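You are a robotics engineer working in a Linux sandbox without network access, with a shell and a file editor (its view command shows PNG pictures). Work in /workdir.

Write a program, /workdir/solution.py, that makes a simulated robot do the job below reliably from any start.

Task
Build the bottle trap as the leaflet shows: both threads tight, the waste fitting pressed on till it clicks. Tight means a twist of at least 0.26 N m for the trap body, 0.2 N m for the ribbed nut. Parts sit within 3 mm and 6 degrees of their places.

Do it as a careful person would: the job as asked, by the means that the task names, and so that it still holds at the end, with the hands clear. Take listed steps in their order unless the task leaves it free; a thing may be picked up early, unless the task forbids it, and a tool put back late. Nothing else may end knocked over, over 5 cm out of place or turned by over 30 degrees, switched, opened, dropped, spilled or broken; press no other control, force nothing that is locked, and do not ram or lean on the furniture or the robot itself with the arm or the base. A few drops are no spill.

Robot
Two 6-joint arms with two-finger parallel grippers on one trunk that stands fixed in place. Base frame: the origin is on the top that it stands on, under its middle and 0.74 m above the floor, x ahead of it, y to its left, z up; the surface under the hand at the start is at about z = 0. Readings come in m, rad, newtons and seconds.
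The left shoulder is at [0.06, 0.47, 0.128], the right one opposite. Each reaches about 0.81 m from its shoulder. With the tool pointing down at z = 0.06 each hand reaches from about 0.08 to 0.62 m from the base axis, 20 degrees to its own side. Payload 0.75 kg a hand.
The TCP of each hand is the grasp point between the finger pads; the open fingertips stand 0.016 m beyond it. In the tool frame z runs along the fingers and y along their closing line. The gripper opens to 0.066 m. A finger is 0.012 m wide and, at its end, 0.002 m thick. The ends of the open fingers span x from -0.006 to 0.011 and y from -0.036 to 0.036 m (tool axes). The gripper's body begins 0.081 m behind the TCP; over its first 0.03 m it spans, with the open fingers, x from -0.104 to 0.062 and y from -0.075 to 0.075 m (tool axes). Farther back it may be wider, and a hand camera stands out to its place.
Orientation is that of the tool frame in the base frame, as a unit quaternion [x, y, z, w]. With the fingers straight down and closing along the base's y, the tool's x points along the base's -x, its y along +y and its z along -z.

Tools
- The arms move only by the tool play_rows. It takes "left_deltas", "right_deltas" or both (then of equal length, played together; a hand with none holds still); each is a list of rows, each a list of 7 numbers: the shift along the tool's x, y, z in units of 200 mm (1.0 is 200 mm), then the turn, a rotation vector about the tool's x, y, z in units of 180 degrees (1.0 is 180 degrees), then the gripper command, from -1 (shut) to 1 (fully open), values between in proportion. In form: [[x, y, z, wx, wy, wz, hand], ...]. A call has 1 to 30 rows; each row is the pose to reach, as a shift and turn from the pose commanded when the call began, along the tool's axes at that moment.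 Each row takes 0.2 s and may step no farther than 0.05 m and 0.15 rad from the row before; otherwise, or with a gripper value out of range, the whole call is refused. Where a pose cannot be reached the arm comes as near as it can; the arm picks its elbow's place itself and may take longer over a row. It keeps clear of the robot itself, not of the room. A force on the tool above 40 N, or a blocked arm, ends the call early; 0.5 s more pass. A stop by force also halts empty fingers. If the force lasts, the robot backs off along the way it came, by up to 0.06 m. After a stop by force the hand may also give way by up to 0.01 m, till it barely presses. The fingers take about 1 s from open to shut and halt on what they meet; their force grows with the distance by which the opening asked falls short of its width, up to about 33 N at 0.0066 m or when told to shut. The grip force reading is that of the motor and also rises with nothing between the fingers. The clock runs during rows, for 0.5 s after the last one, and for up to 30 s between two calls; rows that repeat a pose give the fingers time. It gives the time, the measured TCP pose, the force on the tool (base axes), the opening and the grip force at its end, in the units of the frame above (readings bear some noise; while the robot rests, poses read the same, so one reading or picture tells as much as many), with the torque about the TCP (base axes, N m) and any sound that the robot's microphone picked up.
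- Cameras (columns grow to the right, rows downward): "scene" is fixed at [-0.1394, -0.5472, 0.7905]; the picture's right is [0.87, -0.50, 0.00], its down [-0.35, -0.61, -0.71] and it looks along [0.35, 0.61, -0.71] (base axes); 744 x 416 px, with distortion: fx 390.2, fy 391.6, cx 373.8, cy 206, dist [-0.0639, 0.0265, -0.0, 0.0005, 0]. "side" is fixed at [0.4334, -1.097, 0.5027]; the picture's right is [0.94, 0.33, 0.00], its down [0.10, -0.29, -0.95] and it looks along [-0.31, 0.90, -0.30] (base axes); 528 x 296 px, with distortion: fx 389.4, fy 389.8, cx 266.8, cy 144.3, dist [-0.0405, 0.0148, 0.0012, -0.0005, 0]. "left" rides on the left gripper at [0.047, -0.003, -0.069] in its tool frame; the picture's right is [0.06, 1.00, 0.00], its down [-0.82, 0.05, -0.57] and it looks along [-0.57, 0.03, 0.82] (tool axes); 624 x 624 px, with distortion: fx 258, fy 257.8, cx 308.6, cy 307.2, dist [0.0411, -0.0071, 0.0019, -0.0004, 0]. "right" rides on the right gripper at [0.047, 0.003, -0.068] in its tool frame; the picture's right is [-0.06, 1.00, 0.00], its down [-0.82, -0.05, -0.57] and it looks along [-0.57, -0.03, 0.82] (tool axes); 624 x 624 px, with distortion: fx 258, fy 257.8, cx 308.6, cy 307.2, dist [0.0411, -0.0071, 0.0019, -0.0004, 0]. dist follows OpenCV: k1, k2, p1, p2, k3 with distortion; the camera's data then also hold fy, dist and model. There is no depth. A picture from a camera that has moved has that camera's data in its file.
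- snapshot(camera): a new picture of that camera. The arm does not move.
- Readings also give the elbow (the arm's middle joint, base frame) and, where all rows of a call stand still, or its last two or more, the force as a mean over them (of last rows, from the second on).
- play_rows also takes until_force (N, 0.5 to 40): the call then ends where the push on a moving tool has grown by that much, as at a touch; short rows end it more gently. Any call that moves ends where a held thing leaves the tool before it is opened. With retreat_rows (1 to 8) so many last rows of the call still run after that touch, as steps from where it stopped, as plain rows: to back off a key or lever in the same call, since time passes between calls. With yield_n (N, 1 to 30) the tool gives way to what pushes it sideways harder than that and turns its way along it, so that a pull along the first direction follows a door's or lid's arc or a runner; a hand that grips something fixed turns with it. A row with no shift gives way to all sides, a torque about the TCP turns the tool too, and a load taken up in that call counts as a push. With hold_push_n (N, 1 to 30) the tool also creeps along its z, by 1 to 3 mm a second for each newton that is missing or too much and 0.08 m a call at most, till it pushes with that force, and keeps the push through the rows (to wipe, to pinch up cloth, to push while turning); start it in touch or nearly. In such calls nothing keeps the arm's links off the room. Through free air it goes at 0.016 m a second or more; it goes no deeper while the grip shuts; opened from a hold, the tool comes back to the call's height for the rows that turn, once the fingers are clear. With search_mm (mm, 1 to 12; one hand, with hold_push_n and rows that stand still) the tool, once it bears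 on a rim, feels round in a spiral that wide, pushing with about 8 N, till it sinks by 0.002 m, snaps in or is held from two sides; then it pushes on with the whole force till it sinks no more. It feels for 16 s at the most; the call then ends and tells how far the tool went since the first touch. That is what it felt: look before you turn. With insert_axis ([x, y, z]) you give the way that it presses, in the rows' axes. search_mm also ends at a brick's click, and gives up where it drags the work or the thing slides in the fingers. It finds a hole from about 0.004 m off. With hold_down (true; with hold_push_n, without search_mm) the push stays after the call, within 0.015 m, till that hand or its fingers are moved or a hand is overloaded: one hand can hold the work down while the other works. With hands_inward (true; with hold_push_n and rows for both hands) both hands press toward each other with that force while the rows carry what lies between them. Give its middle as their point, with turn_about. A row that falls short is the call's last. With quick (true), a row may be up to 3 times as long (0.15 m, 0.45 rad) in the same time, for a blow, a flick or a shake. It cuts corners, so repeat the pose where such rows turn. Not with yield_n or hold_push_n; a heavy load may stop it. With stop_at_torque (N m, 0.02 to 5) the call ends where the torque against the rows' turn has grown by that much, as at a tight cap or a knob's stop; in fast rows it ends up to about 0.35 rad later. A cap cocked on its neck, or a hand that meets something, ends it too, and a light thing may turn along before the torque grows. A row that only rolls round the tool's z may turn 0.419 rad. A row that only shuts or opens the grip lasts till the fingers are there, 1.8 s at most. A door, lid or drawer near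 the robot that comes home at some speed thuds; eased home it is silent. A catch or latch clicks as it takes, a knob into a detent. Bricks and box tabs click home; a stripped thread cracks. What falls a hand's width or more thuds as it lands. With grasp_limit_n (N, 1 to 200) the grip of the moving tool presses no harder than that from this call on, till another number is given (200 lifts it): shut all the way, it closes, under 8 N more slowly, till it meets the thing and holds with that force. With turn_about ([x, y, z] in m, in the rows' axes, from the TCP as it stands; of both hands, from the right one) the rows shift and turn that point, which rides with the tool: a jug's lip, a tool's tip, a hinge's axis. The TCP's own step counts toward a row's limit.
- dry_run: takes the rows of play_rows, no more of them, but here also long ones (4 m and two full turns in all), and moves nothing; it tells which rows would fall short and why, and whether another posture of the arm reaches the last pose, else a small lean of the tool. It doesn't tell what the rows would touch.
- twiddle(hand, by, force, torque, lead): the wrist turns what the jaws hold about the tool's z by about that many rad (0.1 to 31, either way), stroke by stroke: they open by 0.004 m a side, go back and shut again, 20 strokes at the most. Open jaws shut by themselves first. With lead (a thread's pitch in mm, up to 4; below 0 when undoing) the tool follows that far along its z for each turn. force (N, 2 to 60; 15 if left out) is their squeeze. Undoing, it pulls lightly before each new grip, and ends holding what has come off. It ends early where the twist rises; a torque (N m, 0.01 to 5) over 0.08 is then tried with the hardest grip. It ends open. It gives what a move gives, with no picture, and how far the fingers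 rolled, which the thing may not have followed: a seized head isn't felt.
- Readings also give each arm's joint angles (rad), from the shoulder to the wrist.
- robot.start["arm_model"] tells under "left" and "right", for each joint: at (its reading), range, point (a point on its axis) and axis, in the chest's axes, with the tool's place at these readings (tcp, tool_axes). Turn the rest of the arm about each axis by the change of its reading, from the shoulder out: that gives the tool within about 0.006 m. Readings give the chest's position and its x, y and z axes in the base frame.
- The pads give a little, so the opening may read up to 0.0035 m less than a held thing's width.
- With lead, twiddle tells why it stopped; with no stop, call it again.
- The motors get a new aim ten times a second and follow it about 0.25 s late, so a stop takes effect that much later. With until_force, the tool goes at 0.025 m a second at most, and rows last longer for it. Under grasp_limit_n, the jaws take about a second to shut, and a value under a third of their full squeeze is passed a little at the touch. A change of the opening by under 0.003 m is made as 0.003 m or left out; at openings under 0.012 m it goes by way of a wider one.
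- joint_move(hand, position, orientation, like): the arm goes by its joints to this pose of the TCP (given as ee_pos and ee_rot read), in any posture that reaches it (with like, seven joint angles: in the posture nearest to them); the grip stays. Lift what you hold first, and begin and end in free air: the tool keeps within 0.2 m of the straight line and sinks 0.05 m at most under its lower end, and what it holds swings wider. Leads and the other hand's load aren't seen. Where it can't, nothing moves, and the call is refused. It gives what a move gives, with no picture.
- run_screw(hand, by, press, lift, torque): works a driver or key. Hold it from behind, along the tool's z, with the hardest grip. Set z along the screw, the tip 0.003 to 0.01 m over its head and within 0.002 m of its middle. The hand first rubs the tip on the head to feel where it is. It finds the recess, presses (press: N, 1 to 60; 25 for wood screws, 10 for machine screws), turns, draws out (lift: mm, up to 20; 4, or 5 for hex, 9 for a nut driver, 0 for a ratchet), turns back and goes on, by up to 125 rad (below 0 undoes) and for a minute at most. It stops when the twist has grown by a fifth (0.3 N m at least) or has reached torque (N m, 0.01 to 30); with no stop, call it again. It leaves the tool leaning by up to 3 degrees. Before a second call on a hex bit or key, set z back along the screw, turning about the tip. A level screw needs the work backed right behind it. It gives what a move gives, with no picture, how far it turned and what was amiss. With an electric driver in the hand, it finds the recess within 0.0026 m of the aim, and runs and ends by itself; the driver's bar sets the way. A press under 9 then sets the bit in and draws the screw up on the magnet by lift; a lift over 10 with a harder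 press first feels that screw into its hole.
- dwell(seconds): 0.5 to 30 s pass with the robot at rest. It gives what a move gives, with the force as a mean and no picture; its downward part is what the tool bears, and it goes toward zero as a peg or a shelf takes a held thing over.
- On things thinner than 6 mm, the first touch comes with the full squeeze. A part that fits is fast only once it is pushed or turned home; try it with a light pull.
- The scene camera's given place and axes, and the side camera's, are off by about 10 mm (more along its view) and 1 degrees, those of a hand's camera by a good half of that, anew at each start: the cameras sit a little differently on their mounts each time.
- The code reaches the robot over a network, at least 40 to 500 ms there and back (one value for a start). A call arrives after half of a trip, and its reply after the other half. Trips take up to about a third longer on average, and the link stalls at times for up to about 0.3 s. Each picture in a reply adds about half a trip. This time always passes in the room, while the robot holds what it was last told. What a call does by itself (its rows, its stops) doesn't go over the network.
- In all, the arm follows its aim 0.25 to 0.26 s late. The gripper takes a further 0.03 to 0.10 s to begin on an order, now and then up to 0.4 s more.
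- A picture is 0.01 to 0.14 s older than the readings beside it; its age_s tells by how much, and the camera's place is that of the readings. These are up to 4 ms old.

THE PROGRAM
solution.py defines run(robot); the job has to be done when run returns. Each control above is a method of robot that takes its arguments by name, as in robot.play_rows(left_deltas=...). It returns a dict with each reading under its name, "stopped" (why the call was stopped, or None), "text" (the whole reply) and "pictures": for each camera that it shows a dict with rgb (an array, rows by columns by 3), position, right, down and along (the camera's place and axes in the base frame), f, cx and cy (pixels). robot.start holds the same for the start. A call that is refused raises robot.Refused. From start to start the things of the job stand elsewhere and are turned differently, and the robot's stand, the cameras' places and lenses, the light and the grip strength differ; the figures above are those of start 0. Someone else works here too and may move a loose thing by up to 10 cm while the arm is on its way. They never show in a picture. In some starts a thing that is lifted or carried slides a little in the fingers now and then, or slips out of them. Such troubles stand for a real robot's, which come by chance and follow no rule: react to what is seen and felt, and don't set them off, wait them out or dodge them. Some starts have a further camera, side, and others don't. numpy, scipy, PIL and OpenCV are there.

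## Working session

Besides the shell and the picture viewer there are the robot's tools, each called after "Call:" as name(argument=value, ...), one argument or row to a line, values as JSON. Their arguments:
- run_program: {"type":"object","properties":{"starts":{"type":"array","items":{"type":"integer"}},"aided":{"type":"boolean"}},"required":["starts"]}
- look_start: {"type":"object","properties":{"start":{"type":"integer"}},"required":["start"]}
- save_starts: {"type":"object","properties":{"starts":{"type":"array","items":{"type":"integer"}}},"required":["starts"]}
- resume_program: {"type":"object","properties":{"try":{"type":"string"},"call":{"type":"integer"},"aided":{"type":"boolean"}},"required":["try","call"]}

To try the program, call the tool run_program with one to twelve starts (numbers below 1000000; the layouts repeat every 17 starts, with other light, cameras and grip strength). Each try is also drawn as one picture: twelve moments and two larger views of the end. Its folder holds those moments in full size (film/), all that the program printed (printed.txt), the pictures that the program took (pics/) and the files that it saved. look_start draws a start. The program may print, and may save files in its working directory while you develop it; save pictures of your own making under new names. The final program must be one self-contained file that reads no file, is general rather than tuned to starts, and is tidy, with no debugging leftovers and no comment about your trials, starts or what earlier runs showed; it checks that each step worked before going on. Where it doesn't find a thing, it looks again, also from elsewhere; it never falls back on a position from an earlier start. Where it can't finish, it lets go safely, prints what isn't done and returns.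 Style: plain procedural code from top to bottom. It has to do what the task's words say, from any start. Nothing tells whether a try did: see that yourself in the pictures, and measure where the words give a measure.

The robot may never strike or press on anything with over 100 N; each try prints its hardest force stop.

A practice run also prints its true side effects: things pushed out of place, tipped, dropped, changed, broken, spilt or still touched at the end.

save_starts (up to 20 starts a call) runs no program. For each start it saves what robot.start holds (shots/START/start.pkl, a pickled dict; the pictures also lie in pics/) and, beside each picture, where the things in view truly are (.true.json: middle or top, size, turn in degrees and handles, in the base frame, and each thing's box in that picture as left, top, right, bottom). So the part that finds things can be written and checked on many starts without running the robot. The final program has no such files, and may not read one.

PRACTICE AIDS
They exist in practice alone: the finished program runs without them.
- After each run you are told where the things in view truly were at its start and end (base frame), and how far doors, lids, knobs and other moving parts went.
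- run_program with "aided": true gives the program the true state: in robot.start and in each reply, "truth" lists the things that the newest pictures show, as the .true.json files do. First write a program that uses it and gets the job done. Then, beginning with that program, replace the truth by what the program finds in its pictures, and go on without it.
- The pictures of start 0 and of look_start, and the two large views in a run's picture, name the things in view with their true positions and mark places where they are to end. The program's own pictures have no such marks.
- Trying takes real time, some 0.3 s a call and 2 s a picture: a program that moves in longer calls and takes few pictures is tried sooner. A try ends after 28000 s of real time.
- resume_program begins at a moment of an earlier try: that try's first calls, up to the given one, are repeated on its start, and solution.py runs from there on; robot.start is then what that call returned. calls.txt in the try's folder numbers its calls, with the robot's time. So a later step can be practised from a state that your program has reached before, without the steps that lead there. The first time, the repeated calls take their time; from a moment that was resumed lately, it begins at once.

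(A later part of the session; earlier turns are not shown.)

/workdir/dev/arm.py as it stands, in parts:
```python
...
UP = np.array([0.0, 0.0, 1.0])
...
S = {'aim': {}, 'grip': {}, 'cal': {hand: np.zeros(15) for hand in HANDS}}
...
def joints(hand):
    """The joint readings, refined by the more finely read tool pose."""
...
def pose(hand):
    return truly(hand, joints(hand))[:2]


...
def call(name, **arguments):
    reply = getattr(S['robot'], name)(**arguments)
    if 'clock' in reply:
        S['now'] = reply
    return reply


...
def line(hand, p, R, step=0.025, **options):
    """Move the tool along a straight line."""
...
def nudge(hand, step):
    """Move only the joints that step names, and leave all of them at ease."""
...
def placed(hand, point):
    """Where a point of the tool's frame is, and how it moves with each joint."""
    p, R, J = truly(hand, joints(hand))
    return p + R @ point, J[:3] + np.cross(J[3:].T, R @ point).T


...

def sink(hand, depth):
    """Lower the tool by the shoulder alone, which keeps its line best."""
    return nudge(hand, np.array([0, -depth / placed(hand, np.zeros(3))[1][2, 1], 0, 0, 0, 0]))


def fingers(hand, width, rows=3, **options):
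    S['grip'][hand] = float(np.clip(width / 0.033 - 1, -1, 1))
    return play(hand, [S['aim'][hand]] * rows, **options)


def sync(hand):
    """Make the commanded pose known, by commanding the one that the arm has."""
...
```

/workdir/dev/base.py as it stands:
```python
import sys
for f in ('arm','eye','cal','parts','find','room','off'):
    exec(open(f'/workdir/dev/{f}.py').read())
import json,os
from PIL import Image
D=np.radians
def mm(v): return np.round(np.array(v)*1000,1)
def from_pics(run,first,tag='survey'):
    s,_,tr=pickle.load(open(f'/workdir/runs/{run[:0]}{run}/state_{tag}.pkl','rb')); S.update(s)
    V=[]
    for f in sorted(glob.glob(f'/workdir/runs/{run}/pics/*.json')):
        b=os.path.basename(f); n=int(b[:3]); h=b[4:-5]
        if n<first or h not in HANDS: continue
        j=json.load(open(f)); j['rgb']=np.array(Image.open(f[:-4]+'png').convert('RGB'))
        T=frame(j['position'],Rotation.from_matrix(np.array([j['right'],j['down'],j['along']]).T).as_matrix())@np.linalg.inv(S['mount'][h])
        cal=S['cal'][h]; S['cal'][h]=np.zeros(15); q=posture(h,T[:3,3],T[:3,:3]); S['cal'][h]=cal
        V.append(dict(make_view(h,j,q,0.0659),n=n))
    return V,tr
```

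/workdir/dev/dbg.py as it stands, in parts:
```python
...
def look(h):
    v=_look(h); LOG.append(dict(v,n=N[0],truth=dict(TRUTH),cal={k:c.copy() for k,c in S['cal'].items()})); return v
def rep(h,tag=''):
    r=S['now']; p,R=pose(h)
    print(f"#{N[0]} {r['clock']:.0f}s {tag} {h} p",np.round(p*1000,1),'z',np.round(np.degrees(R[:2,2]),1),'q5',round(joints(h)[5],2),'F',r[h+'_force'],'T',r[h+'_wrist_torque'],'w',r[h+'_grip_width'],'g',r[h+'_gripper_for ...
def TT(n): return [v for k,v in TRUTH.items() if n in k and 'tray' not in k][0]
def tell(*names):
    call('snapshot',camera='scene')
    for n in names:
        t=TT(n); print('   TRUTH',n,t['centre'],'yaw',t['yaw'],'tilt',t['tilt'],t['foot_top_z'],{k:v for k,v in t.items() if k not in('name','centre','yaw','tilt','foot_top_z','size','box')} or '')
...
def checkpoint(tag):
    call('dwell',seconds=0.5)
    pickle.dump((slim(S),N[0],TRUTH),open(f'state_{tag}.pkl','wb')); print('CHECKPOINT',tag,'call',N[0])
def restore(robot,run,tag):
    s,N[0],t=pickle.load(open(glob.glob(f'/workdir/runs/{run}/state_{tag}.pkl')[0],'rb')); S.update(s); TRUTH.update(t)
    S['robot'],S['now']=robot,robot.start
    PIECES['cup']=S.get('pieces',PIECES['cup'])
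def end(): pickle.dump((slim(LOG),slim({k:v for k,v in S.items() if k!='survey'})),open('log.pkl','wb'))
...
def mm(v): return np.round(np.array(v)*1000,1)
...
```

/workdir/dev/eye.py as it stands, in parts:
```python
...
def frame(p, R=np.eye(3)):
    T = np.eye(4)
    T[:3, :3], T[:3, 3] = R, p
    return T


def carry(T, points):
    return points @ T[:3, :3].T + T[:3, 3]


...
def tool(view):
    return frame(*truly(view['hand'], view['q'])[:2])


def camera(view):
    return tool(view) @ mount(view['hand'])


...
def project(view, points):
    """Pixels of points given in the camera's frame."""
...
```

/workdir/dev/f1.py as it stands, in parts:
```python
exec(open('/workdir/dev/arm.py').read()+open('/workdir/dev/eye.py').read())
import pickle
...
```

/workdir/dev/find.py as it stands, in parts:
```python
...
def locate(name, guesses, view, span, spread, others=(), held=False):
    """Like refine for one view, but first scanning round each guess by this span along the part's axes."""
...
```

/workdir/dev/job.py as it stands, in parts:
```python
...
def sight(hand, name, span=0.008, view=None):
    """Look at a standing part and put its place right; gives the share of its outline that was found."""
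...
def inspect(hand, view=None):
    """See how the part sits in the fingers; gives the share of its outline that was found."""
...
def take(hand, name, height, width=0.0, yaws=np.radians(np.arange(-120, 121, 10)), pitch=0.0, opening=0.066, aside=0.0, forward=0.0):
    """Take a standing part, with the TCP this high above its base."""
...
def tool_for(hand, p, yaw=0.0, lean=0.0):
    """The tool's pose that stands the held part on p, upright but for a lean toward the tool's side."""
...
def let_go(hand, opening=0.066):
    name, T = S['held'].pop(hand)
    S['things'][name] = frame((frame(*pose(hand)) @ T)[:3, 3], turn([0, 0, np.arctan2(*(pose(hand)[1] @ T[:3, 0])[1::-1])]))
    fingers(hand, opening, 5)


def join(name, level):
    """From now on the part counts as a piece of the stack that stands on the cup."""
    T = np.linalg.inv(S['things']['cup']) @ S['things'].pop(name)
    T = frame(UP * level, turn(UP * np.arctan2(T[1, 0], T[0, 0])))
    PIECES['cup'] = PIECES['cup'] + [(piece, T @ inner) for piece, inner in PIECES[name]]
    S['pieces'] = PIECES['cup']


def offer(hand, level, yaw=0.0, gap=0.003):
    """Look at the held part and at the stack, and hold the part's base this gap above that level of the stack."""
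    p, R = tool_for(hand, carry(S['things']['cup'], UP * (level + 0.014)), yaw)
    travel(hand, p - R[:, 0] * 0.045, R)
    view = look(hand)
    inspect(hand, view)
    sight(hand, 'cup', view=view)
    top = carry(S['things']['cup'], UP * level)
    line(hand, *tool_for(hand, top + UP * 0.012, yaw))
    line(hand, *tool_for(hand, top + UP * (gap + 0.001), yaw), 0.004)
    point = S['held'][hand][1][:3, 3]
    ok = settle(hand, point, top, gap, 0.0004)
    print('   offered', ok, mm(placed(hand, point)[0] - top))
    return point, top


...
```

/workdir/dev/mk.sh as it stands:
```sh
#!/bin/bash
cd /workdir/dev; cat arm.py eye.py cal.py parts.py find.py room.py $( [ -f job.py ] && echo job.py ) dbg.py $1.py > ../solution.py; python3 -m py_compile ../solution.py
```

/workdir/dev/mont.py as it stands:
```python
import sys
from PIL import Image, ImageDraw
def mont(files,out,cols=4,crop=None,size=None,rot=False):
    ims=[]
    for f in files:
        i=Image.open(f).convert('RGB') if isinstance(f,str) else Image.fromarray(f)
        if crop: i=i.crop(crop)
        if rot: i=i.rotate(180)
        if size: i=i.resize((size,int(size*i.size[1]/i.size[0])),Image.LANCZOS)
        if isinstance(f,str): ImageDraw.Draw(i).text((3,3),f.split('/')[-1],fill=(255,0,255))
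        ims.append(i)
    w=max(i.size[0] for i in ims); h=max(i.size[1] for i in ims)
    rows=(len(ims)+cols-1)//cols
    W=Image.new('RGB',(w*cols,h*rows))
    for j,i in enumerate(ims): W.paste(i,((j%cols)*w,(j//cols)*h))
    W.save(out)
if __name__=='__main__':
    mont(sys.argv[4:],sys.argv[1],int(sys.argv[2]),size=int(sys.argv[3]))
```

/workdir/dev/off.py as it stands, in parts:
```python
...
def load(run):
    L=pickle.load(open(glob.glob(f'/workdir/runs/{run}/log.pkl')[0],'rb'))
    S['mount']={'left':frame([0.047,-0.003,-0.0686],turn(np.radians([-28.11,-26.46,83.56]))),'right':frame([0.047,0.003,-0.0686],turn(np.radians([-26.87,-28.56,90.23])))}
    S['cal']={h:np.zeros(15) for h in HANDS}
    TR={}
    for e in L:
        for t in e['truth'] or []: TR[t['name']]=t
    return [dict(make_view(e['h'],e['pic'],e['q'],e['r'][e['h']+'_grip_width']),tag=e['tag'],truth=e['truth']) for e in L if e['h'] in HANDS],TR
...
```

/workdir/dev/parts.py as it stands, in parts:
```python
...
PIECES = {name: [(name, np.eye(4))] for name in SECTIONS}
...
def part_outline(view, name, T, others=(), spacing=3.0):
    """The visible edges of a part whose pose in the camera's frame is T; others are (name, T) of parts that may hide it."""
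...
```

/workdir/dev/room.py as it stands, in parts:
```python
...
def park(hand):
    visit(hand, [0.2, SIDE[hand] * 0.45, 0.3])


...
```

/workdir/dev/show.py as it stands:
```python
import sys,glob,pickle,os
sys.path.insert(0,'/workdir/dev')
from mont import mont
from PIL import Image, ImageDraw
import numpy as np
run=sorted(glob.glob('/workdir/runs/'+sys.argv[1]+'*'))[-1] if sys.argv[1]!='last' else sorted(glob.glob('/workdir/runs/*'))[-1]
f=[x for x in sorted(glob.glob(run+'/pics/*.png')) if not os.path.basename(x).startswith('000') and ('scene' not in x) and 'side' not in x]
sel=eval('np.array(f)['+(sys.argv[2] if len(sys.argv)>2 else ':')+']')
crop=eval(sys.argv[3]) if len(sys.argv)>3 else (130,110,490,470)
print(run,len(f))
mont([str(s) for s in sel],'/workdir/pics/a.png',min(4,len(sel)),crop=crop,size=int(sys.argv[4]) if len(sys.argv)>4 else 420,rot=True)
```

Call:
resume_program(
  try="029_start5",
  call=263,
  aided=true,
)

```text
start 5: the program ran to its end; ended at 674 s after 79 calls; force stops 0; side effects: trap tube is still touched; picture: runs/030_start5/film.png
truly, at the start (base frame, m): sediment cup middle [0.101, 0.011, 0.024], turned -77.0 degrees; sealing ring middle [0.04, 0.226, 0.014], turned -84.0 degrees; dip tube middle [0.213, 0.241, 0.067], turned -133.0 degrees; rubber washer middle [0.084, -0.204, 0.015], turned -75.0 degrees; waste strainer middle [0.248, -0.213, 0.021], turned -100.0 degrees; trap body middle [0.132, 0.262, 0.043], turned -84.0 degrees; ribbed nut middle [0.123, -0.297, 0.017], turned -86.0 degrees; waste fitting middle [0.158, -0.183, 0.027], turned 138.0 degrees; trap leaflet middle [0.482, 0.052, 0.133], turned -77.0 degrees; trap parts tray middle [0.11, 0.233, 0.009], turned -84.0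 degrees; waste parts tray middle [0.163, -0.229, 0.007], turned -75.0 degrees
truly, at the end (base frame, m): sediment cup middle [0.153, 0.003, 0.024], turned -75.0 degrees; sealing ring middle [0.153, 0.004, 0.038], turned 154.0 degrees; dip tube middle [0.154, 0.0, 0.166], turned -156.0 degrees; rubber washer middle [0.084, -0.204, 0.015], turned -75.0 degrees; waste strainer middle [0.248, -0.213, 0.021], turned -100.0 degrees; trap body middle [0.156, -0.01, 0.079], turned -80.0 degrees; ribbed nut middle [0.123, -0.297, 0.017], turned -86.0 degrees; waste fitting middle [0.158, -0.183, 0.027], turned 138.0 degrees; waste parts tray middle [0.163, -0.229, 0.007], turned -75.0 degrees; trap parts tray middle [0.11, 0.233, 0.009], turned -84.0 degrees; trap leaflet middle [0.482, 0.052, 0.133], turned -77.0 degrees
0.04] w 0.0372 g 33.1
   TRUTH body [0.152, -0.02, 0.138] yaw -84.0 tilt 1 [0.098, 0.178] 
   TRUTH cup [0.151, -0.006, 0.083] yaw -79.0 tilt 1 [0.058, 0.108] 
#291 589s  left p [148.4  -5.8 179.9] z [0.9 0.2] q5 0.9 F [-0.3, -3.3, 0.1] T [0.08, 0.1, -0.03] w 0.0372 g 33.1
   TRUTH body [0.151, -0.02, 0.138] yaw -84.0 tilt 1 [0.098, 0.178] 
   TRUTH cup [0.151, -0.005, 0.083] yaw -80.0 tilt 1 [0.058, 0.108] 
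   held body [-2.  -0.8 79.6] tilt [-0.1  0.9] moved [-1.8 -1.  -0.9] 0.59
outlet -158.02178351618187 -86.0138358933021
#300 603s  left p [151.7   3.7 120.8] z [ 0.5 -0.6] q5 0.84 F [0.2, -1.7, -2.7] T [-0.03, 0.09, 0.01] w 0.0372 g 32.9
   sight cup [150.4   2.4   0.8] moved [-0.1  0.4 -0.2] 0.66
   TRUTH body [0.155, -0.01, 0.079] yaw -80.0 tilt 0 [0.04, 0.118] 
   TRUTH cup [0.153, 0.003, 0.024] yaw -75.0 tilt 0 [0.0, 0.048] 
   TRUTH tube [0.213, 0.241, 0.067] yaw -133.0 tilt 0 [0.004, 0.129] 
CHECKPOINT body call 306
   yaw 0 merit 0.02
   sight tube [211.5 241.    4.4] moved [-0.2  0.  -0.2] 0.8
   sight tube [211.6 240.9   4.4] moved [ 0.1 -0.1  0. ] 0.79
   miss [0.2 0.4 0.2] True
#318 635s shut left p [212.6 240.9  99.4] z [0.1 0.4] q5 -0.06 F [1.5, 0.5, -0.4] T [-0.01, 0.05, -0.03] w 0.03 g 32.7
   held tube [ 0.1 -0.3 94.2] tilt [0.3 0.3] moved [ 1.   0.2 -0.9] 0.74
   TRUTH tube [0.212, 0.24, 0.098] yaw -133.0 tilt 0 [0.035, 0.16] 
   held tube [-0.  -0.2 94.3] tilt [0.4 0.3] moved [-0.2  0.1  0. ] 0.73
   sight cup [150.7   2.5   0.7] moved [ 0.3  0.  -0.1] 0.72
   offered True [0.  0.3 2.7]
   TRUTH tube [0.153, 0.003, 0.183] yaw -156.0 tilt 0 [0.121, 0.246] 
   TRUTH cup [0.153, 0.004, 0.024] yaw -75.0 tilt 0 [0.0, 0.048] 
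CHECKPOINT tube_over call 336
[ 0.3 -0.4 -1.8]
#337 668s  left p [150.9  -0.1 211.1] z [0.2 1.4] q5 -0.07 F [-3.1, 14.1, -7.7] T [-0.2, 0.06, -0.01] w 0.03 g 32.9
   TRUTH tube [0.154, 0.002, 0.179] yaw -156.0 tilt 1 [0.116, 0.241] 
   TRUTH cup [0.153, 0.004, 0.024] yaw -75.0 tilt 0 [0.0, 0.048] 
[ 0.4 -0.7 -8. ]
#339 671s  left p [151.1  -1.5 204.9] z [0.1 2.1] q5 -0.07 F [2.8, -11.5, 3.9] T [0.48, 0.0, 0.01] w 0.03 g 32.7
   TRUTH tube [0.154, 0.0, 0.172] yaw -156.0 tilt 2 [0.109, 0.235] 
   TRUTH cup [0.153, 0.004, 0.024] yaw -75.0 tilt 1 [0.0, 0.049] 
[  0.5  -0.9 -14.3]
#341 674s  left p [151.4  -2.7 198.6] z [0.  2.6] q5 -0.07 F [0.0, 4.5, -4.9] T [-0.31, 0.0, -0.06] w 0.03 g 32.9
   TRUTH tube [0.154, 0.0, 0.166] yaw -156.0 tilt 2 [0.103, 0.23] 
   TRUTH cup [0.153, 0.003, 0.024] yaw -75.0 tilt 1 [0.0, 0.049]
```

```bash
cd /workdir; cat runs/030_start5/printed.txt | cut -c1-170 | head -32
```

```text
#264 544s  left p [147.1  -6.9 180.4] z [0.8 0.2] q5 0.74 F [1.0, -6.8, 0.0] T [0.05, 0.05, -0.01] w 0.0369 g 33.0
twist -0.2
twist -0.31
twist -0.46
twist -0.52
twist -0.57
twist -0.61
twist -0.65
twist -0.69
twist -0.67
twist -0.66
#285 574s  left p [148.9  -6.1 179.6] z [0.9 0.3] q5 0.9 F [-0.6, 3.1, -4.5] T [-0.2, -0.01, -0.04] w 0.0372 g 33.1
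   TRUTH body [0.152, -0.02, 0.138] yaw -84.0 tilt 1 [0.098, 0.178] 
   TRUTH cup [0.151, -0.006, 0.083] yaw -79.0 tilt 1 [0.058, 0.108] 
#291 589s  left p [148.4  -5.8 179.9] z [0.9 0.2] q5 0.9 F [-0.3, -3.3, 0.1] T [0.08, 0.1, -0.03] w 0.0372 g 33.1
   TRUTH body [0.151, -0.02, 0.138] yaw -84.0 tilt 1 [0.098, 0.178] 
   TRUTH cup [0.151, -0.005, 0.083] yaw -80.0 tilt 1 [0.058, 0.108] 
   held body [-2.  -0.8 79.6] tilt [-0.1  0.9] moved [-1.8 -1.  -0.9] 0.59
outlet -158.02178351618187 -86.0138358933021
#300 603s  left p [151.7   3.7 120.8] z [ 0.5 -0.6] q5 0.84 F [0.2, -1.7, -2.7] T [-0.03, 0.09, 0.01] w 0.0372 g 32.9
   sight cup [150.4   2.4   0.8] moved [-0.1  0.4 -0.2] 0.66
   TRUTH body [0.155, -0.01, 0.079] yaw -80.0 tilt 0 [0.04, 0.118] 
   TRUTH cup [0.153, 0.003, 0.024] yaw -75.0 tilt 0 [0.0, 0.048] 
   TRUTH tube [0.213, 0.241, 0.067] yaw -133.0 tilt 0 [0.004, 0.129] 
CHECKPOINT body call 306
   yaw 0 merit 0.02
   sight tube [211.5 241.    4.4] moved [-0.2  0.  -0.2] 0.8
   sight tube [211.6 240.9   4.4] moved [ 0.1 -0.1  0. ] 0.79
   miss [0.2 0.4 0.2] True
#318 635s shut left p [212.6 240.9  99.4] z [0.1 0.4] q5 -0.06 F [1.5, 0.5, -0.4] T [-0.01, 0.05, -0.03] w 0.03 g 32.7
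   held tube [ 0.1 -0.3 94.2] tilt [0.3 0.3] moved [ 1.   0.2 -0.9] 0.74
   TRUTH tube [0.212, 0.24, 0.098] yaw -133.0 tilt 0 [0.035, 0.16] 
```

```bash
cd /workdir; cat > dev/e7.py <<'EOF'
def rise(h,d):
    p,R=pose(h); return line(h,p+UP*d,R,0.01)
def run(robot):
  try:
    restore(robot,'030_start5','tube_over')
    h='left'; o='right'
    point=S['held'][h][1][:3,3]; top=carry(S['things']['cup'],UP*0.118)
    sink(h,0.007); print(mm(placed(h,point)[0]-top)); rep(h)
    yaw=-joints(h)[5]
    for z in (0.02,0.045,0.069):
        line(h,*tool_for(h,top-UP*z),0.005); print(mm(placed(h,point)[0]-top)); rep(h); tell('tube','cup')
    let_go(h,0.05); join('tube',0.0482); rise(h,0.06); sight(h,'cup'); tell('tube','cup','washer'); park(h)
    checkpoint('tube')
    call('play_rows',right_deltas=[[0,0,0,0,0,0,1]],grasp_limit_n=3)
    p,R=take(o,'washer',0.014); tell('washer'); rise(o,0.02); inspect(o); tell('washer'); rep(o)
  finally: end()
EOF
dev/mk.sh e7
```

```text
(no output)
```

Call:
resume_program(
  try="030_start5",
  call=336,
  aided=true,
)

```text
start 5: the program ran to its end; ended at 724 s after 32 calls; force stops 0; side effects: trap washer is still touched; picture: runs/031_start5/film.png
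truly, at the start (base frame, m): sediment cup middle [0.101, 0.011, 0.024], turned -77.0 degrees; sealing ring middle [0.04, 0.226, 0.014], turned -84.0 degrees; dip tube middle [0.213, 0.241, 0.067], turned -133.0 degrees; rubber washer middle [0.084, -0.204, 0.015], turned -75.0 degrees; waste strainer middle [0.248, -0.213, 0.021], turned -100.0 degrees; trap body middle [0.132, 0.262, 0.043], turned -84.0 degrees; ribbed nut middle [0.123, -0.297, 0.017], turned -86.0 degrees; waste fitting middle [0.158, -0.183, 0.027], turned 138.0 degrees; trap leaflet middle [0.482, 0.052, 0.133], turned -77.0 degrees; trap parts tray middle [0.11, 0.233, 0.009], turned -84.0 degrees; waste parts tray middle [0.163, -0.229, 0.007], turned -75.0 degrees
truly, at the end (base frame, m): sediment cup middle [0.153, 0.004, 0.024], turned -76.0 degrees; sealing ring middle [0.153, 0.004, 0.038], turned 154.0 degrees; dip tube middle [0.153, 0.003, 0.111], turned -155.0 degrees; rubber washer middle [0.083, -0.201, 0.037], turned -75.0 degrees; waste strainer middle [0.248, -0.213, 0.021], turned -100.0 degrees; trap body middle [0.156, -0.01, 0.079], turned -81.0 degrees; ribbed nut middle [0.123, -0.297, 0.017], turned -86.0 degrees; waste fitting middle [0.158, -0.183, 0.027], turned 138.0 degrees; waste parts tray middle [0.163, -0.229, 0.007], turned -75.0 degrees; trap parts tray middle [0.11, 0.233, 0.009], turned -84.0 degrees
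[ 0.4  0.6 -6.5]
#337 668s  left p [150.8   0.2 206.4] z [0.3 1.8] q5 -0.07 F [4.1, -16.7, 7.7] T [0.41, 0.15, -0.04] w 0.03 g 33.2
[ -0.2   0.9 -21.9]
#338 670s  left p [150.2   2.7 191.1] z [0.3 0.5] q5 -0.07 F [3.9, -23.8, 6.6] T [0.42, -0.02, 0.01] w 0.03 g 32.9
   TRUTH tube [0.153, 0.004, 0.157] yaw -154.0 tilt 0 [0.094, 0.219] 
   TRUTH cup [0.154, 0.004, 0.024] yaw -76.0 tilt 0 [0.0, 0.048] 
[ -0.1   0.8 -44.4]
#340 673s  left p [150.6   2.6 168.6] z [0.1 0.4] q5 -0.07 F [0.1, -2.1, 6.3] T [0.44, 0.01, 0.0] w 0.03 g 33.0
   TRUTH tube [0.153, 0.004, 0.134] yaw -154.0 tilt 0 [0.071, 0.197] 
   TRUTH cup [0.154, 0.004, 0.024] yaw -76.0 tilt 0 [0.0, 0.048] 
[  0.2  -0.2 -67.9]
#342 676s  left p [150.8   1.7 145.1] z [0.2 0.4] q5 -0.06 F [0.4, -3.7, 12.9] T [0.57, -0.03, 0.03] w 0.03 g 33.0
   TRUTH tube [0.153, 0.003, 0.111] yaw -155.0 tilt 0 [0.048, 0.173] 
   TRUTH cup [0.153, 0.003, 0.024] yaw -76.0 tilt 0 [0.0, 0.048] 
   sight cup [150.7   2.8   0.4] moved [-0.   0.3 -0.3] 0.71
   TRUTH tube [0.153, 0.003, 0.111] yaw -155.0 tilt 0 [0.048, 0.173] 
   TRUTH cup [0.153, 0.004, 0.024] yaw -76.0 tilt 0 [0.0, 0.048] 
   TRUTH washer [0.084, -0.204, 0.015] yaw -75.0 tilt 0 [0.012, 0.018] 
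CHECKPOINT tube call 350
   yaw -40 merit 0.0186
   sight washer [  81.9 -203.9   11.9] moved [ 0.7  0.3 -0.3] 0.8
   sight washer [  81.7 -203.6   11.9] moved [-0.2  0.3 -0.1] 0.79
   miss [-0.5  0.2  0.2] True
#363 718s shut right p [  81.4 -202.8   26.6] z [ 0.  -0.1] q5 0.71 F [-1.6, 0.1, 0.1] T [-0.34, -0.08, 0.03] w 0.0342 g 4.1
   TRUTH washer [0.083, -0.203, 0.015] yaw -75.0 tilt 0 [0.012, 0.018] 
   held washer [-1.4 -0.1 17.2] tilt [2.6 0.4] moved [-1.2 -0.2  3. ] 0.59
   TRUTH washer [0.083, -0.202, 0.037] yaw -75.0 tilt 0 [0.034, 0.04] 
#368 722s  right p [  81.  -201.5   48.4] z [0.1 0.1] q5 0.72 F [0.5, 0.3, -8.9] T [0.35, 0.03, -0.01] w 0.0342 g 4.4
```

```bash
cd /workdir; cat runs/031_start5/printed.txt | cut -c1-170 | head -12; python3 dev/show.py last "-4:" "(110,120,460,470)" 480
```

```text
[ 0.4  0.6 -6.5]
#337 668s  left p [150.8   0.2 206.4] z [0.3 1.8] q5 -0.07 F [4.1, -16.7, 7.7] T [0.41, 0.15, -0.04] w 0.03 g 33.2
[ -0.2   0.9 -21.9]
#338 670s  left p [150.2   2.7 191.1] z [0.3 0.5] q5 -0.07 F [3.9, -23.8, 6.6] T [0.42, -0.02, 0.01] w 0.03 g 32.9
   TRUTH tube [0.153, 0.004, 0.157] yaw -154.0 tilt 0 [0.094, 0.219] 
   TRUTH cup [0.154, 0.004, 0.024] yaw -76.0 tilt 0 [0.0, 0.048] 
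[ -0.1   0.8 -44.4]
#340 673s  left p [150.6   2.6 168.6] z [0.1 0.4] q5 -0.07 F [0.1, -2.1, 6.3] T [0.44, 0.01, 0.0] w 0.03 g 33.0
   TRUTH tube [0.153, 0.004, 0.134] yaw -154.0 tilt 0 [0.071, 0.197] 
   TRUTH cup [0.154, 0.004, 0.024] yaw -76.0 tilt 0 [0.0, 0.048] 
[  0.2  -0.2 -67.9]
#342 676s  left p [150.8   1.7 145.1] z [0.2 0.4] q5 -0.06 F [0.4, -3.7, 12.9] T [0.57, -0.03, 0.03] w 0.03 g 33.0
/workdir/runs/031_start5 4
```

View /workdir/pics/a.png

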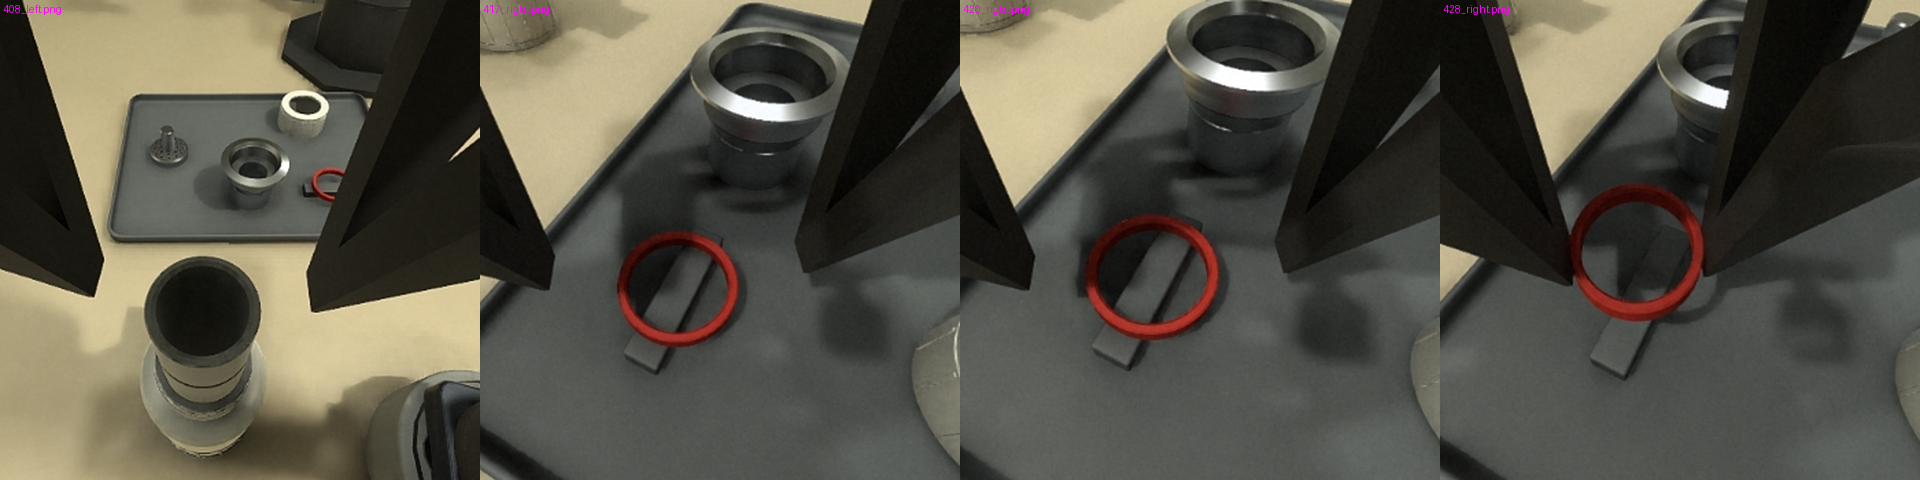

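```bash
cd /workdir; cat > dev/e7.py <<'EOF'
def rise(h,d):
    p,R=pose(h); return line(h,p+UP*d,R,0.01)
def run(robot):
  try:
    restore(robot,'031_start5','tube')
    h='left'; o='right'
    for w in (0.039,0.0383,0.0376,0.037,0.036):
        p,R=take(o,'washer',0.0155,w); rise(o,0.012); tell('washer'); rep(o)
        if TT('washer')['centre'][2]>0.02: break
        let_go(o); S['things']['washer'][2,3]=0.012
    inspect(o); tell('washer')
    checkpoint('washer')
    point,top=offer(o,0.1732); tell('washer','tube'); look(o)
    checkpoint('washer_over')
    for k in range(3): sink(o,0.003); print(mm(placed(o,point)[0]-top)); rep(o); tell('washer','tube'); look(o)
  finally: end()
EOF
dev/mk.sh e7
```

```text
(no output)
```

Call:
resume_program(
  try="031_start5",
  call=350,
  aided=true,
)

```text
start 5: the program ran to its end; ended at 793 s after 63 calls; force stops 0; side effects: trap washer is still touched; picture: runs/032_start5/film.png
truly, at the start (base frame, m): sediment cup middle [0.101, 0.011, 0.024], turned -77.0 degrees; sealing ring middle [0.04, 0.226, 0.014], turned -84.0 degrees; dip tube middle [0.213, 0.241, 0.067], turned -133.0 degrees; rubber washer middle [0.084, -0.204, 0.015], turned -75.0 degrees; waste strainer middle [0.248, -0.213, 0.021], turned -100.0 degrees; trap body middle [0.132, 0.262, 0.043], turned -84.0 degrees; ribbed nut middle [0.123, -0.297, 0.017], turned -86.0 degrees; waste fitting middle [0.158, -0.183, 0.027], turned 138.0 degrees; trap leaflet middle [0.482, 0.052, 0.133], turned -77.0 degrees; trap parts tray middle [0.11, 0.233, 0.009], turned -84.0 degrees; waste parts tray middle [0.163, -0.229, 0.007], turned -75.0 degrees
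truly, at the end (base frame, m): sediment cup middle [0.154, 0.004, 0.024], turned -76.0 degrees; sealing ring middle [0.153, 0.004, 0.038], turned 153.0 degrees; dip tube middle [0.154, 0.004, 0.111], turned -154.0 degrees; rubber washer middle [0.153, 0.004, 0.176], turned -31.0 degrees; waste strainer middle [0.248, -0.213, 0.021], turned -100.0 degrees; trap body middle [0.156, -0.009, 0.079], turned -81.0 degrees; ribbed nut middle [0.123, -0.297, 0.017], turned -86.0 degrees; waste fitting middle [0.158, -0.183, 0.027], turned 138.0 degrees; trap parts tray middle [0.11, 0.233, 0.009], turned -84.0 degrees; waste parts tray middle [0.163, -0.229, 0.007], turned -75.0 degrees; trap leaflet middle [0.482, 0.052, 0.133], turned -77.0 degrees
   yaw -40 merit 0.0186
   sight washer [  81.8 -203.8   12. ] moved [ 0.6  0.4 -0.2] 0.8
   sight washer [  81.8 -203.7   12.1] moved [-0.   0.1  0.1] 0.78
   miss [-0.4 -0.3  0.3] True
#362 715s shut right p [  81.9 -203.6   28.1] z [-0.4 -0.6] q5 0.7 F [-1.3, -5.3, -2.6] T [0.05, -0.09, 0.02] w 0.039 g 0.0
   TRUTH washer [0.084, -0.204, 0.015] yaw -75.0 tilt 0 [0.012, 0.018] 
#364 716s  right p [  82.  -202.3   41.2] z [-0.4 -0.5] q5 0.7 F [1.0, -1.3, -9.4] T [0.42, 0.02, -0.08] w 0.039 g 0.1
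   yaw -50 merit 0.0183
   sight washer [  81.4 -203.7   11.8] moved [-0.9 -1.8 -0.2] 0.82
   sight washer [  81.6 -203.4   12. ] moved [0.1 0.3 0.2] 0.8
   miss [ 0.  -0.2 -0.4] True
#378 740s shut right p [  82.1 -203.3   27.3] z [-0.2 -0.3] q5 0.87 F [-0.4, -1.6, -2.4] T [0.05, -0.06, 0.09] w 0.0381 g 0.3
   TRUTH washer [0.084, -0.202, 0.029] yaw -75.0 tilt 0 [0.026, 0.032] 
#380 742s  right p [  82.1 -202.1   40.8] z [-0.2 -0.2] q5 0.87 F [-0.6, -0.8, -10.5] T [0.39, -0.02, -0.03] w 0.0381 g 0.8
   held washer [ 0.2  0.1 15.5] tilt [ 1.  -0.3] moved [0.3 0.  0.4] 0.8
   TRUTH washer [0.084, -0.201, 0.03] yaw -75.0 tilt 0 [0.027, 0.033] 
CHECKPOINT washer call 384
   held washer [ 0.2  0.  15.5] tilt [1.1 0.1] moved [ 0.  -0.1  0.1] 0.7
   sight cup [151.9   3.4   0.1] moved [ 1.2  0.7 -0.3] 0.62
   offered True [ 0.1 -0.4  3.7]
   TRUTH washer [0.153, 0.003, 0.181] yaw -31.0 tilt 1 [0.177, 0.184] 
   TRUTH tube [0.154, 0.004, 0.111] yaw -154.0 tilt 0 [0.048, 0.173] 
CHECKPOINT washer_over call 401
[-0.5 -0.5 -1.4]
#402 779s  right p [151.4   3.3 187.4] z [ 0.1 -0.4] q5 0.01 F [-1.7, -7.3, -5.8] T [0.06, -0.11, -0.02] w 0.0381 g 0.6
   TRUTH washer [0.153, 0.003, 0.176] yaw -31.0 tilt 1 [0.172, 0.179] 
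   TRUTH tube [0.154, 0.004, 0.111] yaw -154.0 tilt 0 [0.048, 0.173] 
[-0.9 -0.1 -1.3]
#406 784s  right p [151.1   3.7 187.5] z [-0.  -0.5] q5 0.01 F [-1.4, -6.4, -2.5] T [-0.32, -0.05, -0.03] w 0.0381 g 0.5
   TRUTH washer [0.152, 0.003, 0.176] yaw -31.0 tilt 0 [0.173, 0.179] 
   TRUTH tube [0.154, 0.004, 0.111] yaw -154.0 tilt 0 [0.048, 0.173] 
[-0.6  0.1 -2. ]
#410 789s  right p [151.4   4.  186.8] z [-0.  -0.5] q5 0.01 F [-2.8, -15.8, -8.9] T [0.4, -0.17, -0.04] w 0.0381 g 1.1
   TRUTH washer [0.153, 0.004, 0.175] yaw -31.0 tilt 0 [0.172, 0.178] 
   TRUTH tube [0.154, 0.004, 0.111] yaw -154.0 tilt 0 [0.048, 0.173]
```

```bash
cd /workdir; cat runs/032_start5/printed.txt | cut -c1-170 | head -32; python3 dev/show.py last "-4:" "(150,160,420,430)" 480
```

```text
   yaw -40 merit 0.0186
   sight washer [  81.8 -203.8   12. ] moved [ 0.6  0.4 -0.2] 0.8
   sight washer [  81.8 -203.7   12.1] moved [-0.   0.1  0.1] 0.78
   miss [-0.4 -0.3  0.3] True
#362 715s shut right p [  81.9 -203.6   28.1] z [-0.4 -0.6] q5 0.7 F [-1.3, -5.3, -2.6] T [0.05, -0.09, 0.02] w 0.039 g 0.0
   TRUTH washer [0.084, -0.204, 0.015] yaw -75.0 tilt 0 [0.012, 0.018] 
#364 716s  right p [  82.  -202.3   41.2] z [-0.4 -0.5] q5 0.7 F [1.0, -1.3, -9.4] T [0.42, 0.02, -0.08] w 0.039 g 0.1
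   yaw -50 merit 0.0183
   sight washer [  81.4 -203.7   11.8] moved [-0.9 -1.8 -0.2] 0.82
   sight washer [  81.6 -203.4   12. ] moved [0.1 0.3 0.2] 0.8
   miss [ 0.  -0.2 -0.4] True
#378 740s shut right p [  82.1 -203.3   27.3] z [-0.2 -0.3] q5 0.87 F [-0.4, -1.6, -2.4] T [0.05, -0.06, 0.09] w 0.0381 g 0.3
   TRUTH washer [0.084, -0.202, 0.029] yaw -75.0 tilt 0 [0.026, 0.032] 
#380 742s  right p [  82.1 -202.1   40.8] z [-0.2 -0.2] q5 0.87 F [-0.6, -0.8, -10.5] T [0.39, -0.02, -0.03] w 0.0381 g 0.8
   held washer [ 0.2  0.1 15.5] tilt [ 1.  -0.3] moved [0.3 0.  0.4] 0.8
   TRUTH washer [0.084, -0.201, 0.03] yaw -75.0 tilt 0 [0.027, 0.033] 
CHECKPOINT washer call 384
   held washer [ 0.2  0.  15.5] tilt [1.1 0.1] moved [ 0.  -0.1  0.1] 0.7
   sight cup [151.9   3.4   0.1] moved [ 1.2  0.7 -0.3] 0.62
   offered True [ 0.1 -0.4  3.7]
   TRUTH washer [0.153, 0.003, 0.181] yaw -31.0 tilt 1 [0.177, 0.184] 
   TRUTH tube [0.154, 0.004, 0.111] yaw -154.0 tilt 0 [0.048, 0.173] 
CHECKPOINT washer_over call 401
[-0.5 -0.5 -1.4]
#402 779s  right p [151.4   3.3 187.4] z [ 0.1 -0.4] q5 0.01 F [-1.7, -7.3, -5.8] T [0.06, -0.11, -0.02] w 0.0381 g 0.6
   TRUTH washer [0.153, 0.003, 0.176] yaw -31.0 tilt 1 [0.172, 0.179] 
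   TRUTH tube [0.154, 0.004, 0.111] yaw -154.0 tilt 0 [0.048, 0.173] 
[-0.9 -0.1 -1.3]
#406 784s  right p [151.1   3.7 187.5] z [-0.  -0.5] q5 0.01 F [-1.4, -6.4, -2.5] T [-0.32, -0.05, -0.03] w 0.0381 g 0.5
   TRUTH washer [0.152, 0.003, 0.176] yaw -31.0 tilt 0 [0.173, 0.179] 
   TRUTH tube [0.154, 0.004, 0.111] yaw -154.0 tilt 0 [0.048, 0.173] 
[-0.6  0.1 -2. ]
/workdir/runs/032_start5 10
```

View /workdir/pics/a.png

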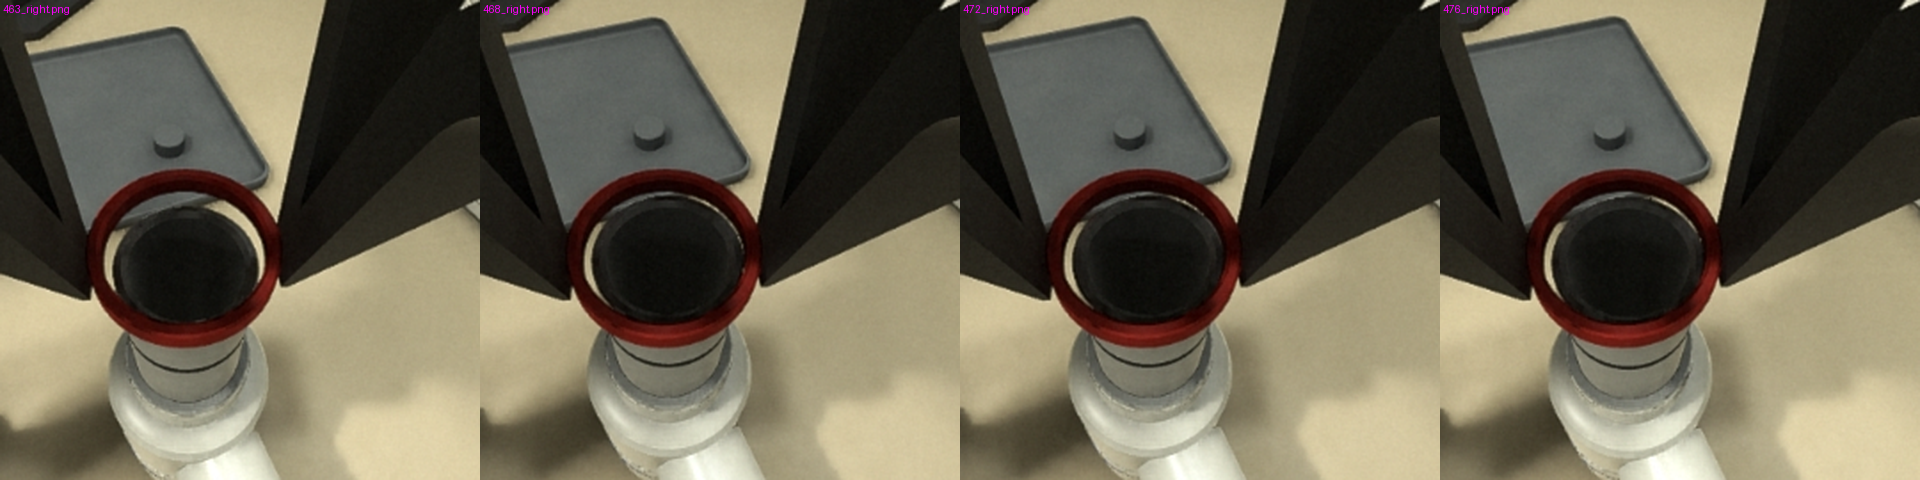

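```bash
cd /workdir; cat > dev/t6.py <<'EOF'
exec(open('/workdir/dev/base.py').read())
import pickle
np.set_printoptions(precision=2,suppress=True,linewidth=200)
L,s=pickle.load(open('/workdir/runs/032_start5/log.pkl','rb')); S.update(s); PIECES['cup']=S['pieces']
name,H=S['held']['right']
for v in L[-5:]:
    print('view',v['n'],mm(tool(v)[:3,3]),v['truth']['dip tube']['centre'])
    oth=[(name,tool(v)@H)]
    for tag,spread in (('fixed',[.002,.002,.0005,0,0,0]),('tilt',[.003,.003,.0005,.01,.01,0]),('tilt z',[.003,.003,.002,.01,.01,0])):
        T,sh=locate('cup',[S['things']['cup']],v,(0.003,0.003,0),spread,oth); print('  ',tag,mm(carry(T,UP*0.1732)),mm(T[:3,3]),round(sh,2))
    T,sh=locate('tube',[S['things']['cup']@frame(UP*0.0482)],v,(0.003,0.003,0),[.003,.003,.001,.01,.01,0],oth+[('body',S['things']['cup']@PIECES['cup'][2][1])]); print('   tube',mm(carry(T,UP*0.125)),round(sh,2))
    P,sh=locate(name,[H],v,(0.002,)*3,(0.002,0.002,0.002,0.05,0.05,0),held=True); print('   washer',mm((tool(v)@P)[:3,3]),round(sh,2))
v=L[-5]
T,sh=locate('cup',[S['things']['cup']],v,(0.003,0.003,0),[.003,.003,.002,.01,.01,0],[(name,tool(v)@H)])
im=Image.fromarray(v['rgb']).resize((624*3,624*3),Image.BICUBIC)
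from PIL import ImageDraw
d=ImageDraw.Draw(im); E=np.linalg.inv(camera(v))
_,pts,_,_=part_outline(v,'cup',E@T,[(name,E@tool(v)@H)])
px=project(v,carry(E@T,pts))
for x,y in px*3+1: d.point((x,y),fill=(0,255,0)); d.point((x+1,y),fill=(0,255,0))
c=px.mean(0)*3; im.crop((c[0]-350,c[1]-350,c[0]+350,c[1]+350)).save('/workdir/pics/a.png')
EOF
python3 dev/t6.py
```

```text
view 389 [160.9  45.8 202.2] [0.154, 0.004, 0.111]
   fixed [151.9   3.4 173. ] [151.9   3.4  -0.2] 0.63
   tilt [152.1   3.5 172.9] [151.6   3.3  -0.3] 0.63
   tilt z [152.1   3.5 172.4] [151.5   3.2  -0.8] 0.64
   tube [152.1   3.5 172.4] 0.73
   washer [160.9  45.3 186.7] 0.71
view 400 [151.9   3.2 192.3] [0.154, 0.004, 0.111]
   fixed [152.1   3.7 173. ] [152.1   3.7  -0.2] 0.69
   tilt [152.3   3.7 173. ] [151.8   3.9  -0.2] 0.7
   tilt z [152.3   4.  172.5] [151.8   3.8  -0.7] 0.71
   tube [152.3   3.9 172.6] 0.75
   washer [151.9   3.1 176.9] 0.78
view 405 [151.4   3.7 188. ] [0.154, 0.004, 0.111]
   fixed [152.    3.8 173.1] [152.    3.8  -0.1] 0.68
   tilt [152.3   3.7 173.2] [151.6   4.   -0. ] 0.68
   tilt z [152.2   3.9 172.6] [151.7   3.8  -0.6] 0.69
   tube [152.2   3.9 172.6] 0.72
   washer [151.3   3.3 172.7] 0.74
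view 409 [151.3   3.9 187.9] [0.154, 0.004, 0.111]
   fixed [152.    3.7 173.1] [152.    3.7  -0.1] 0.68
   tilt [152.2   3.8 173.1] [151.6   3.8  -0.1] 0.68
   tilt z [152.2   3.9 172.6] [151.6   3.7  -0.6] 0.69
   tube [152.2   3.9 172.7] 0.73
   washer [151.2   3.6 172.4] 0.73
view 413 [151.8   4.2 187.6] [0.154, 0.004, 0.111]
   fixed [152.4   3.5 173.1] [152.4   3.5  -0.1] 0.69
   tilt [152.6   3.5 173.1] [152.    3.5  -0.1] 0.7
   tilt z [152.5   3.7 172.5] [152.1   3.4  -0.7] 0.7
   tube [152.5   3.7 172.6] 0.73
   washer [151.7   3.8 172.3] 0.72
```

View /workdir/pics/a.png

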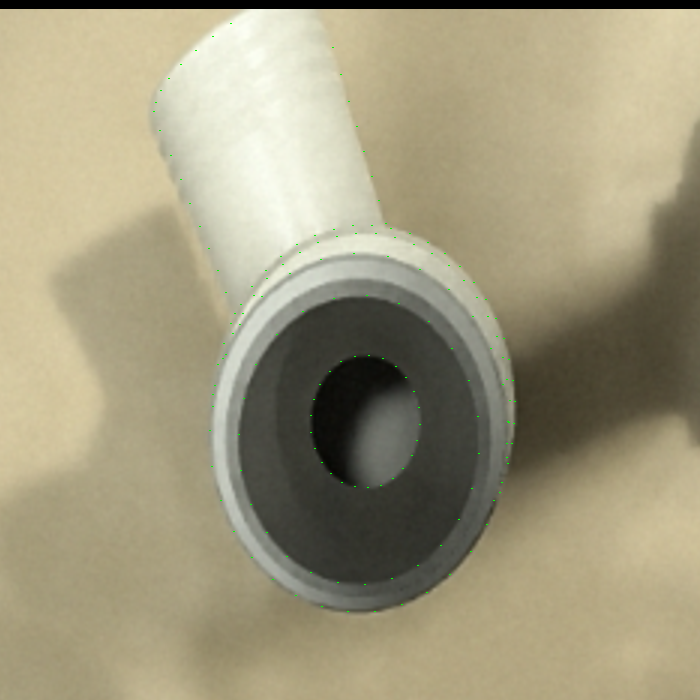

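```bash
cd /workdir; python3 - <<'EOF'
s=open('dev/arm.py').read()
old=s[s.index('def sink('):s.index('def fingers(')]
new='''def sink(hand, depth):
    """Lower the tool by the shoulder alone, which keeps its line best; gives what it fell short by."""
    goal = pose(hand)[0][2] - depth
    for extra in (0, 0.001, 0.002, 0.004):
        p, J = placed(hand, np.zeros(3))
        if p[2] - goal < 0.001 or nudge(hand, np.eye(6)[1] * (goal - extra - p[2]) / J[2, 1])['stopped']:
            break
    return pose(hand)[0][2] - goal


'''
open('dev/arm.py','w').write(s.replace(old,new))
s=open('dev/job.py').read()
s=s.replace('''    sight(hand, 'cup', view=view)
    top = carry(S['things']['cup'], UP * level)
''','''    sight(hand, 'cup', view=view)
    top = carry(S['things']['cup'], UP * level)
''')
open('dev/job.py','w').write(s)
EOF
cat > dev/e7.py <<'EOF'
def rise(h,d):
    p,R=pose(h); return line(h,p+UP*d,R,0.01)
def run(robot):
  try:
    restore(robot,'032_start5','washer_over')
    h='left'; o='right'
    point=S['held'][o][1][:3,3]; top=carry(S['things']['cup'],UP*0.1732)
    print(sink(o,0.012)); print(mm(placed(o,point)[0]-top)); rep(o); tell('washer','tube'); look(o)
    line(o,*tool_for(o,top-UP*0.025),0.005); print(mm(placed(o,point)[0]-top)); rep(o); tell('washer','tube')
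    line(o,*tool_for(o,top-UP*0.050),0.005); print(mm(placed(o,point)[0]-top)); rep(o); tell('washer','tube'); look(o)
    let_go(o); tell('washer','tube'); rise(o,0.075); join('washer',0.1207); sight(o,'cup'); tell('washer','tube')
    checkpoint('washer')
    call('play_rows',right_deltas=[[0,0,0,0,0,0,1]],grasp_limit_n=200)
    p,R=take(o,'nut',0.02); rise(o,0.03); inspect(o); tell('nut')
    point,top=offer(o,0.1732-0.012); tell('nut','tube'); look(o)
    print(sink(o,0.02)); print(mm(placed(o,point)[0]-top)); rep(o); tell('nut','tube'); look(o)
    for z in (0.14,0.125,0.117):
        line(o,*tool_for(o,np.r_[top[:2],z]),0.005); print(mm(placed(o,point)[0])); rep(o); tell('nut','tube')
    print(sink(o,0.01)); print(mm(placed(o,point)[0])); rep(o); tell('nut','tube','washer'); look(o)
    checkpoint('nut_set')
  finally: end()
EOF
dev/mk.sh e7
```

```text
(no output)
```

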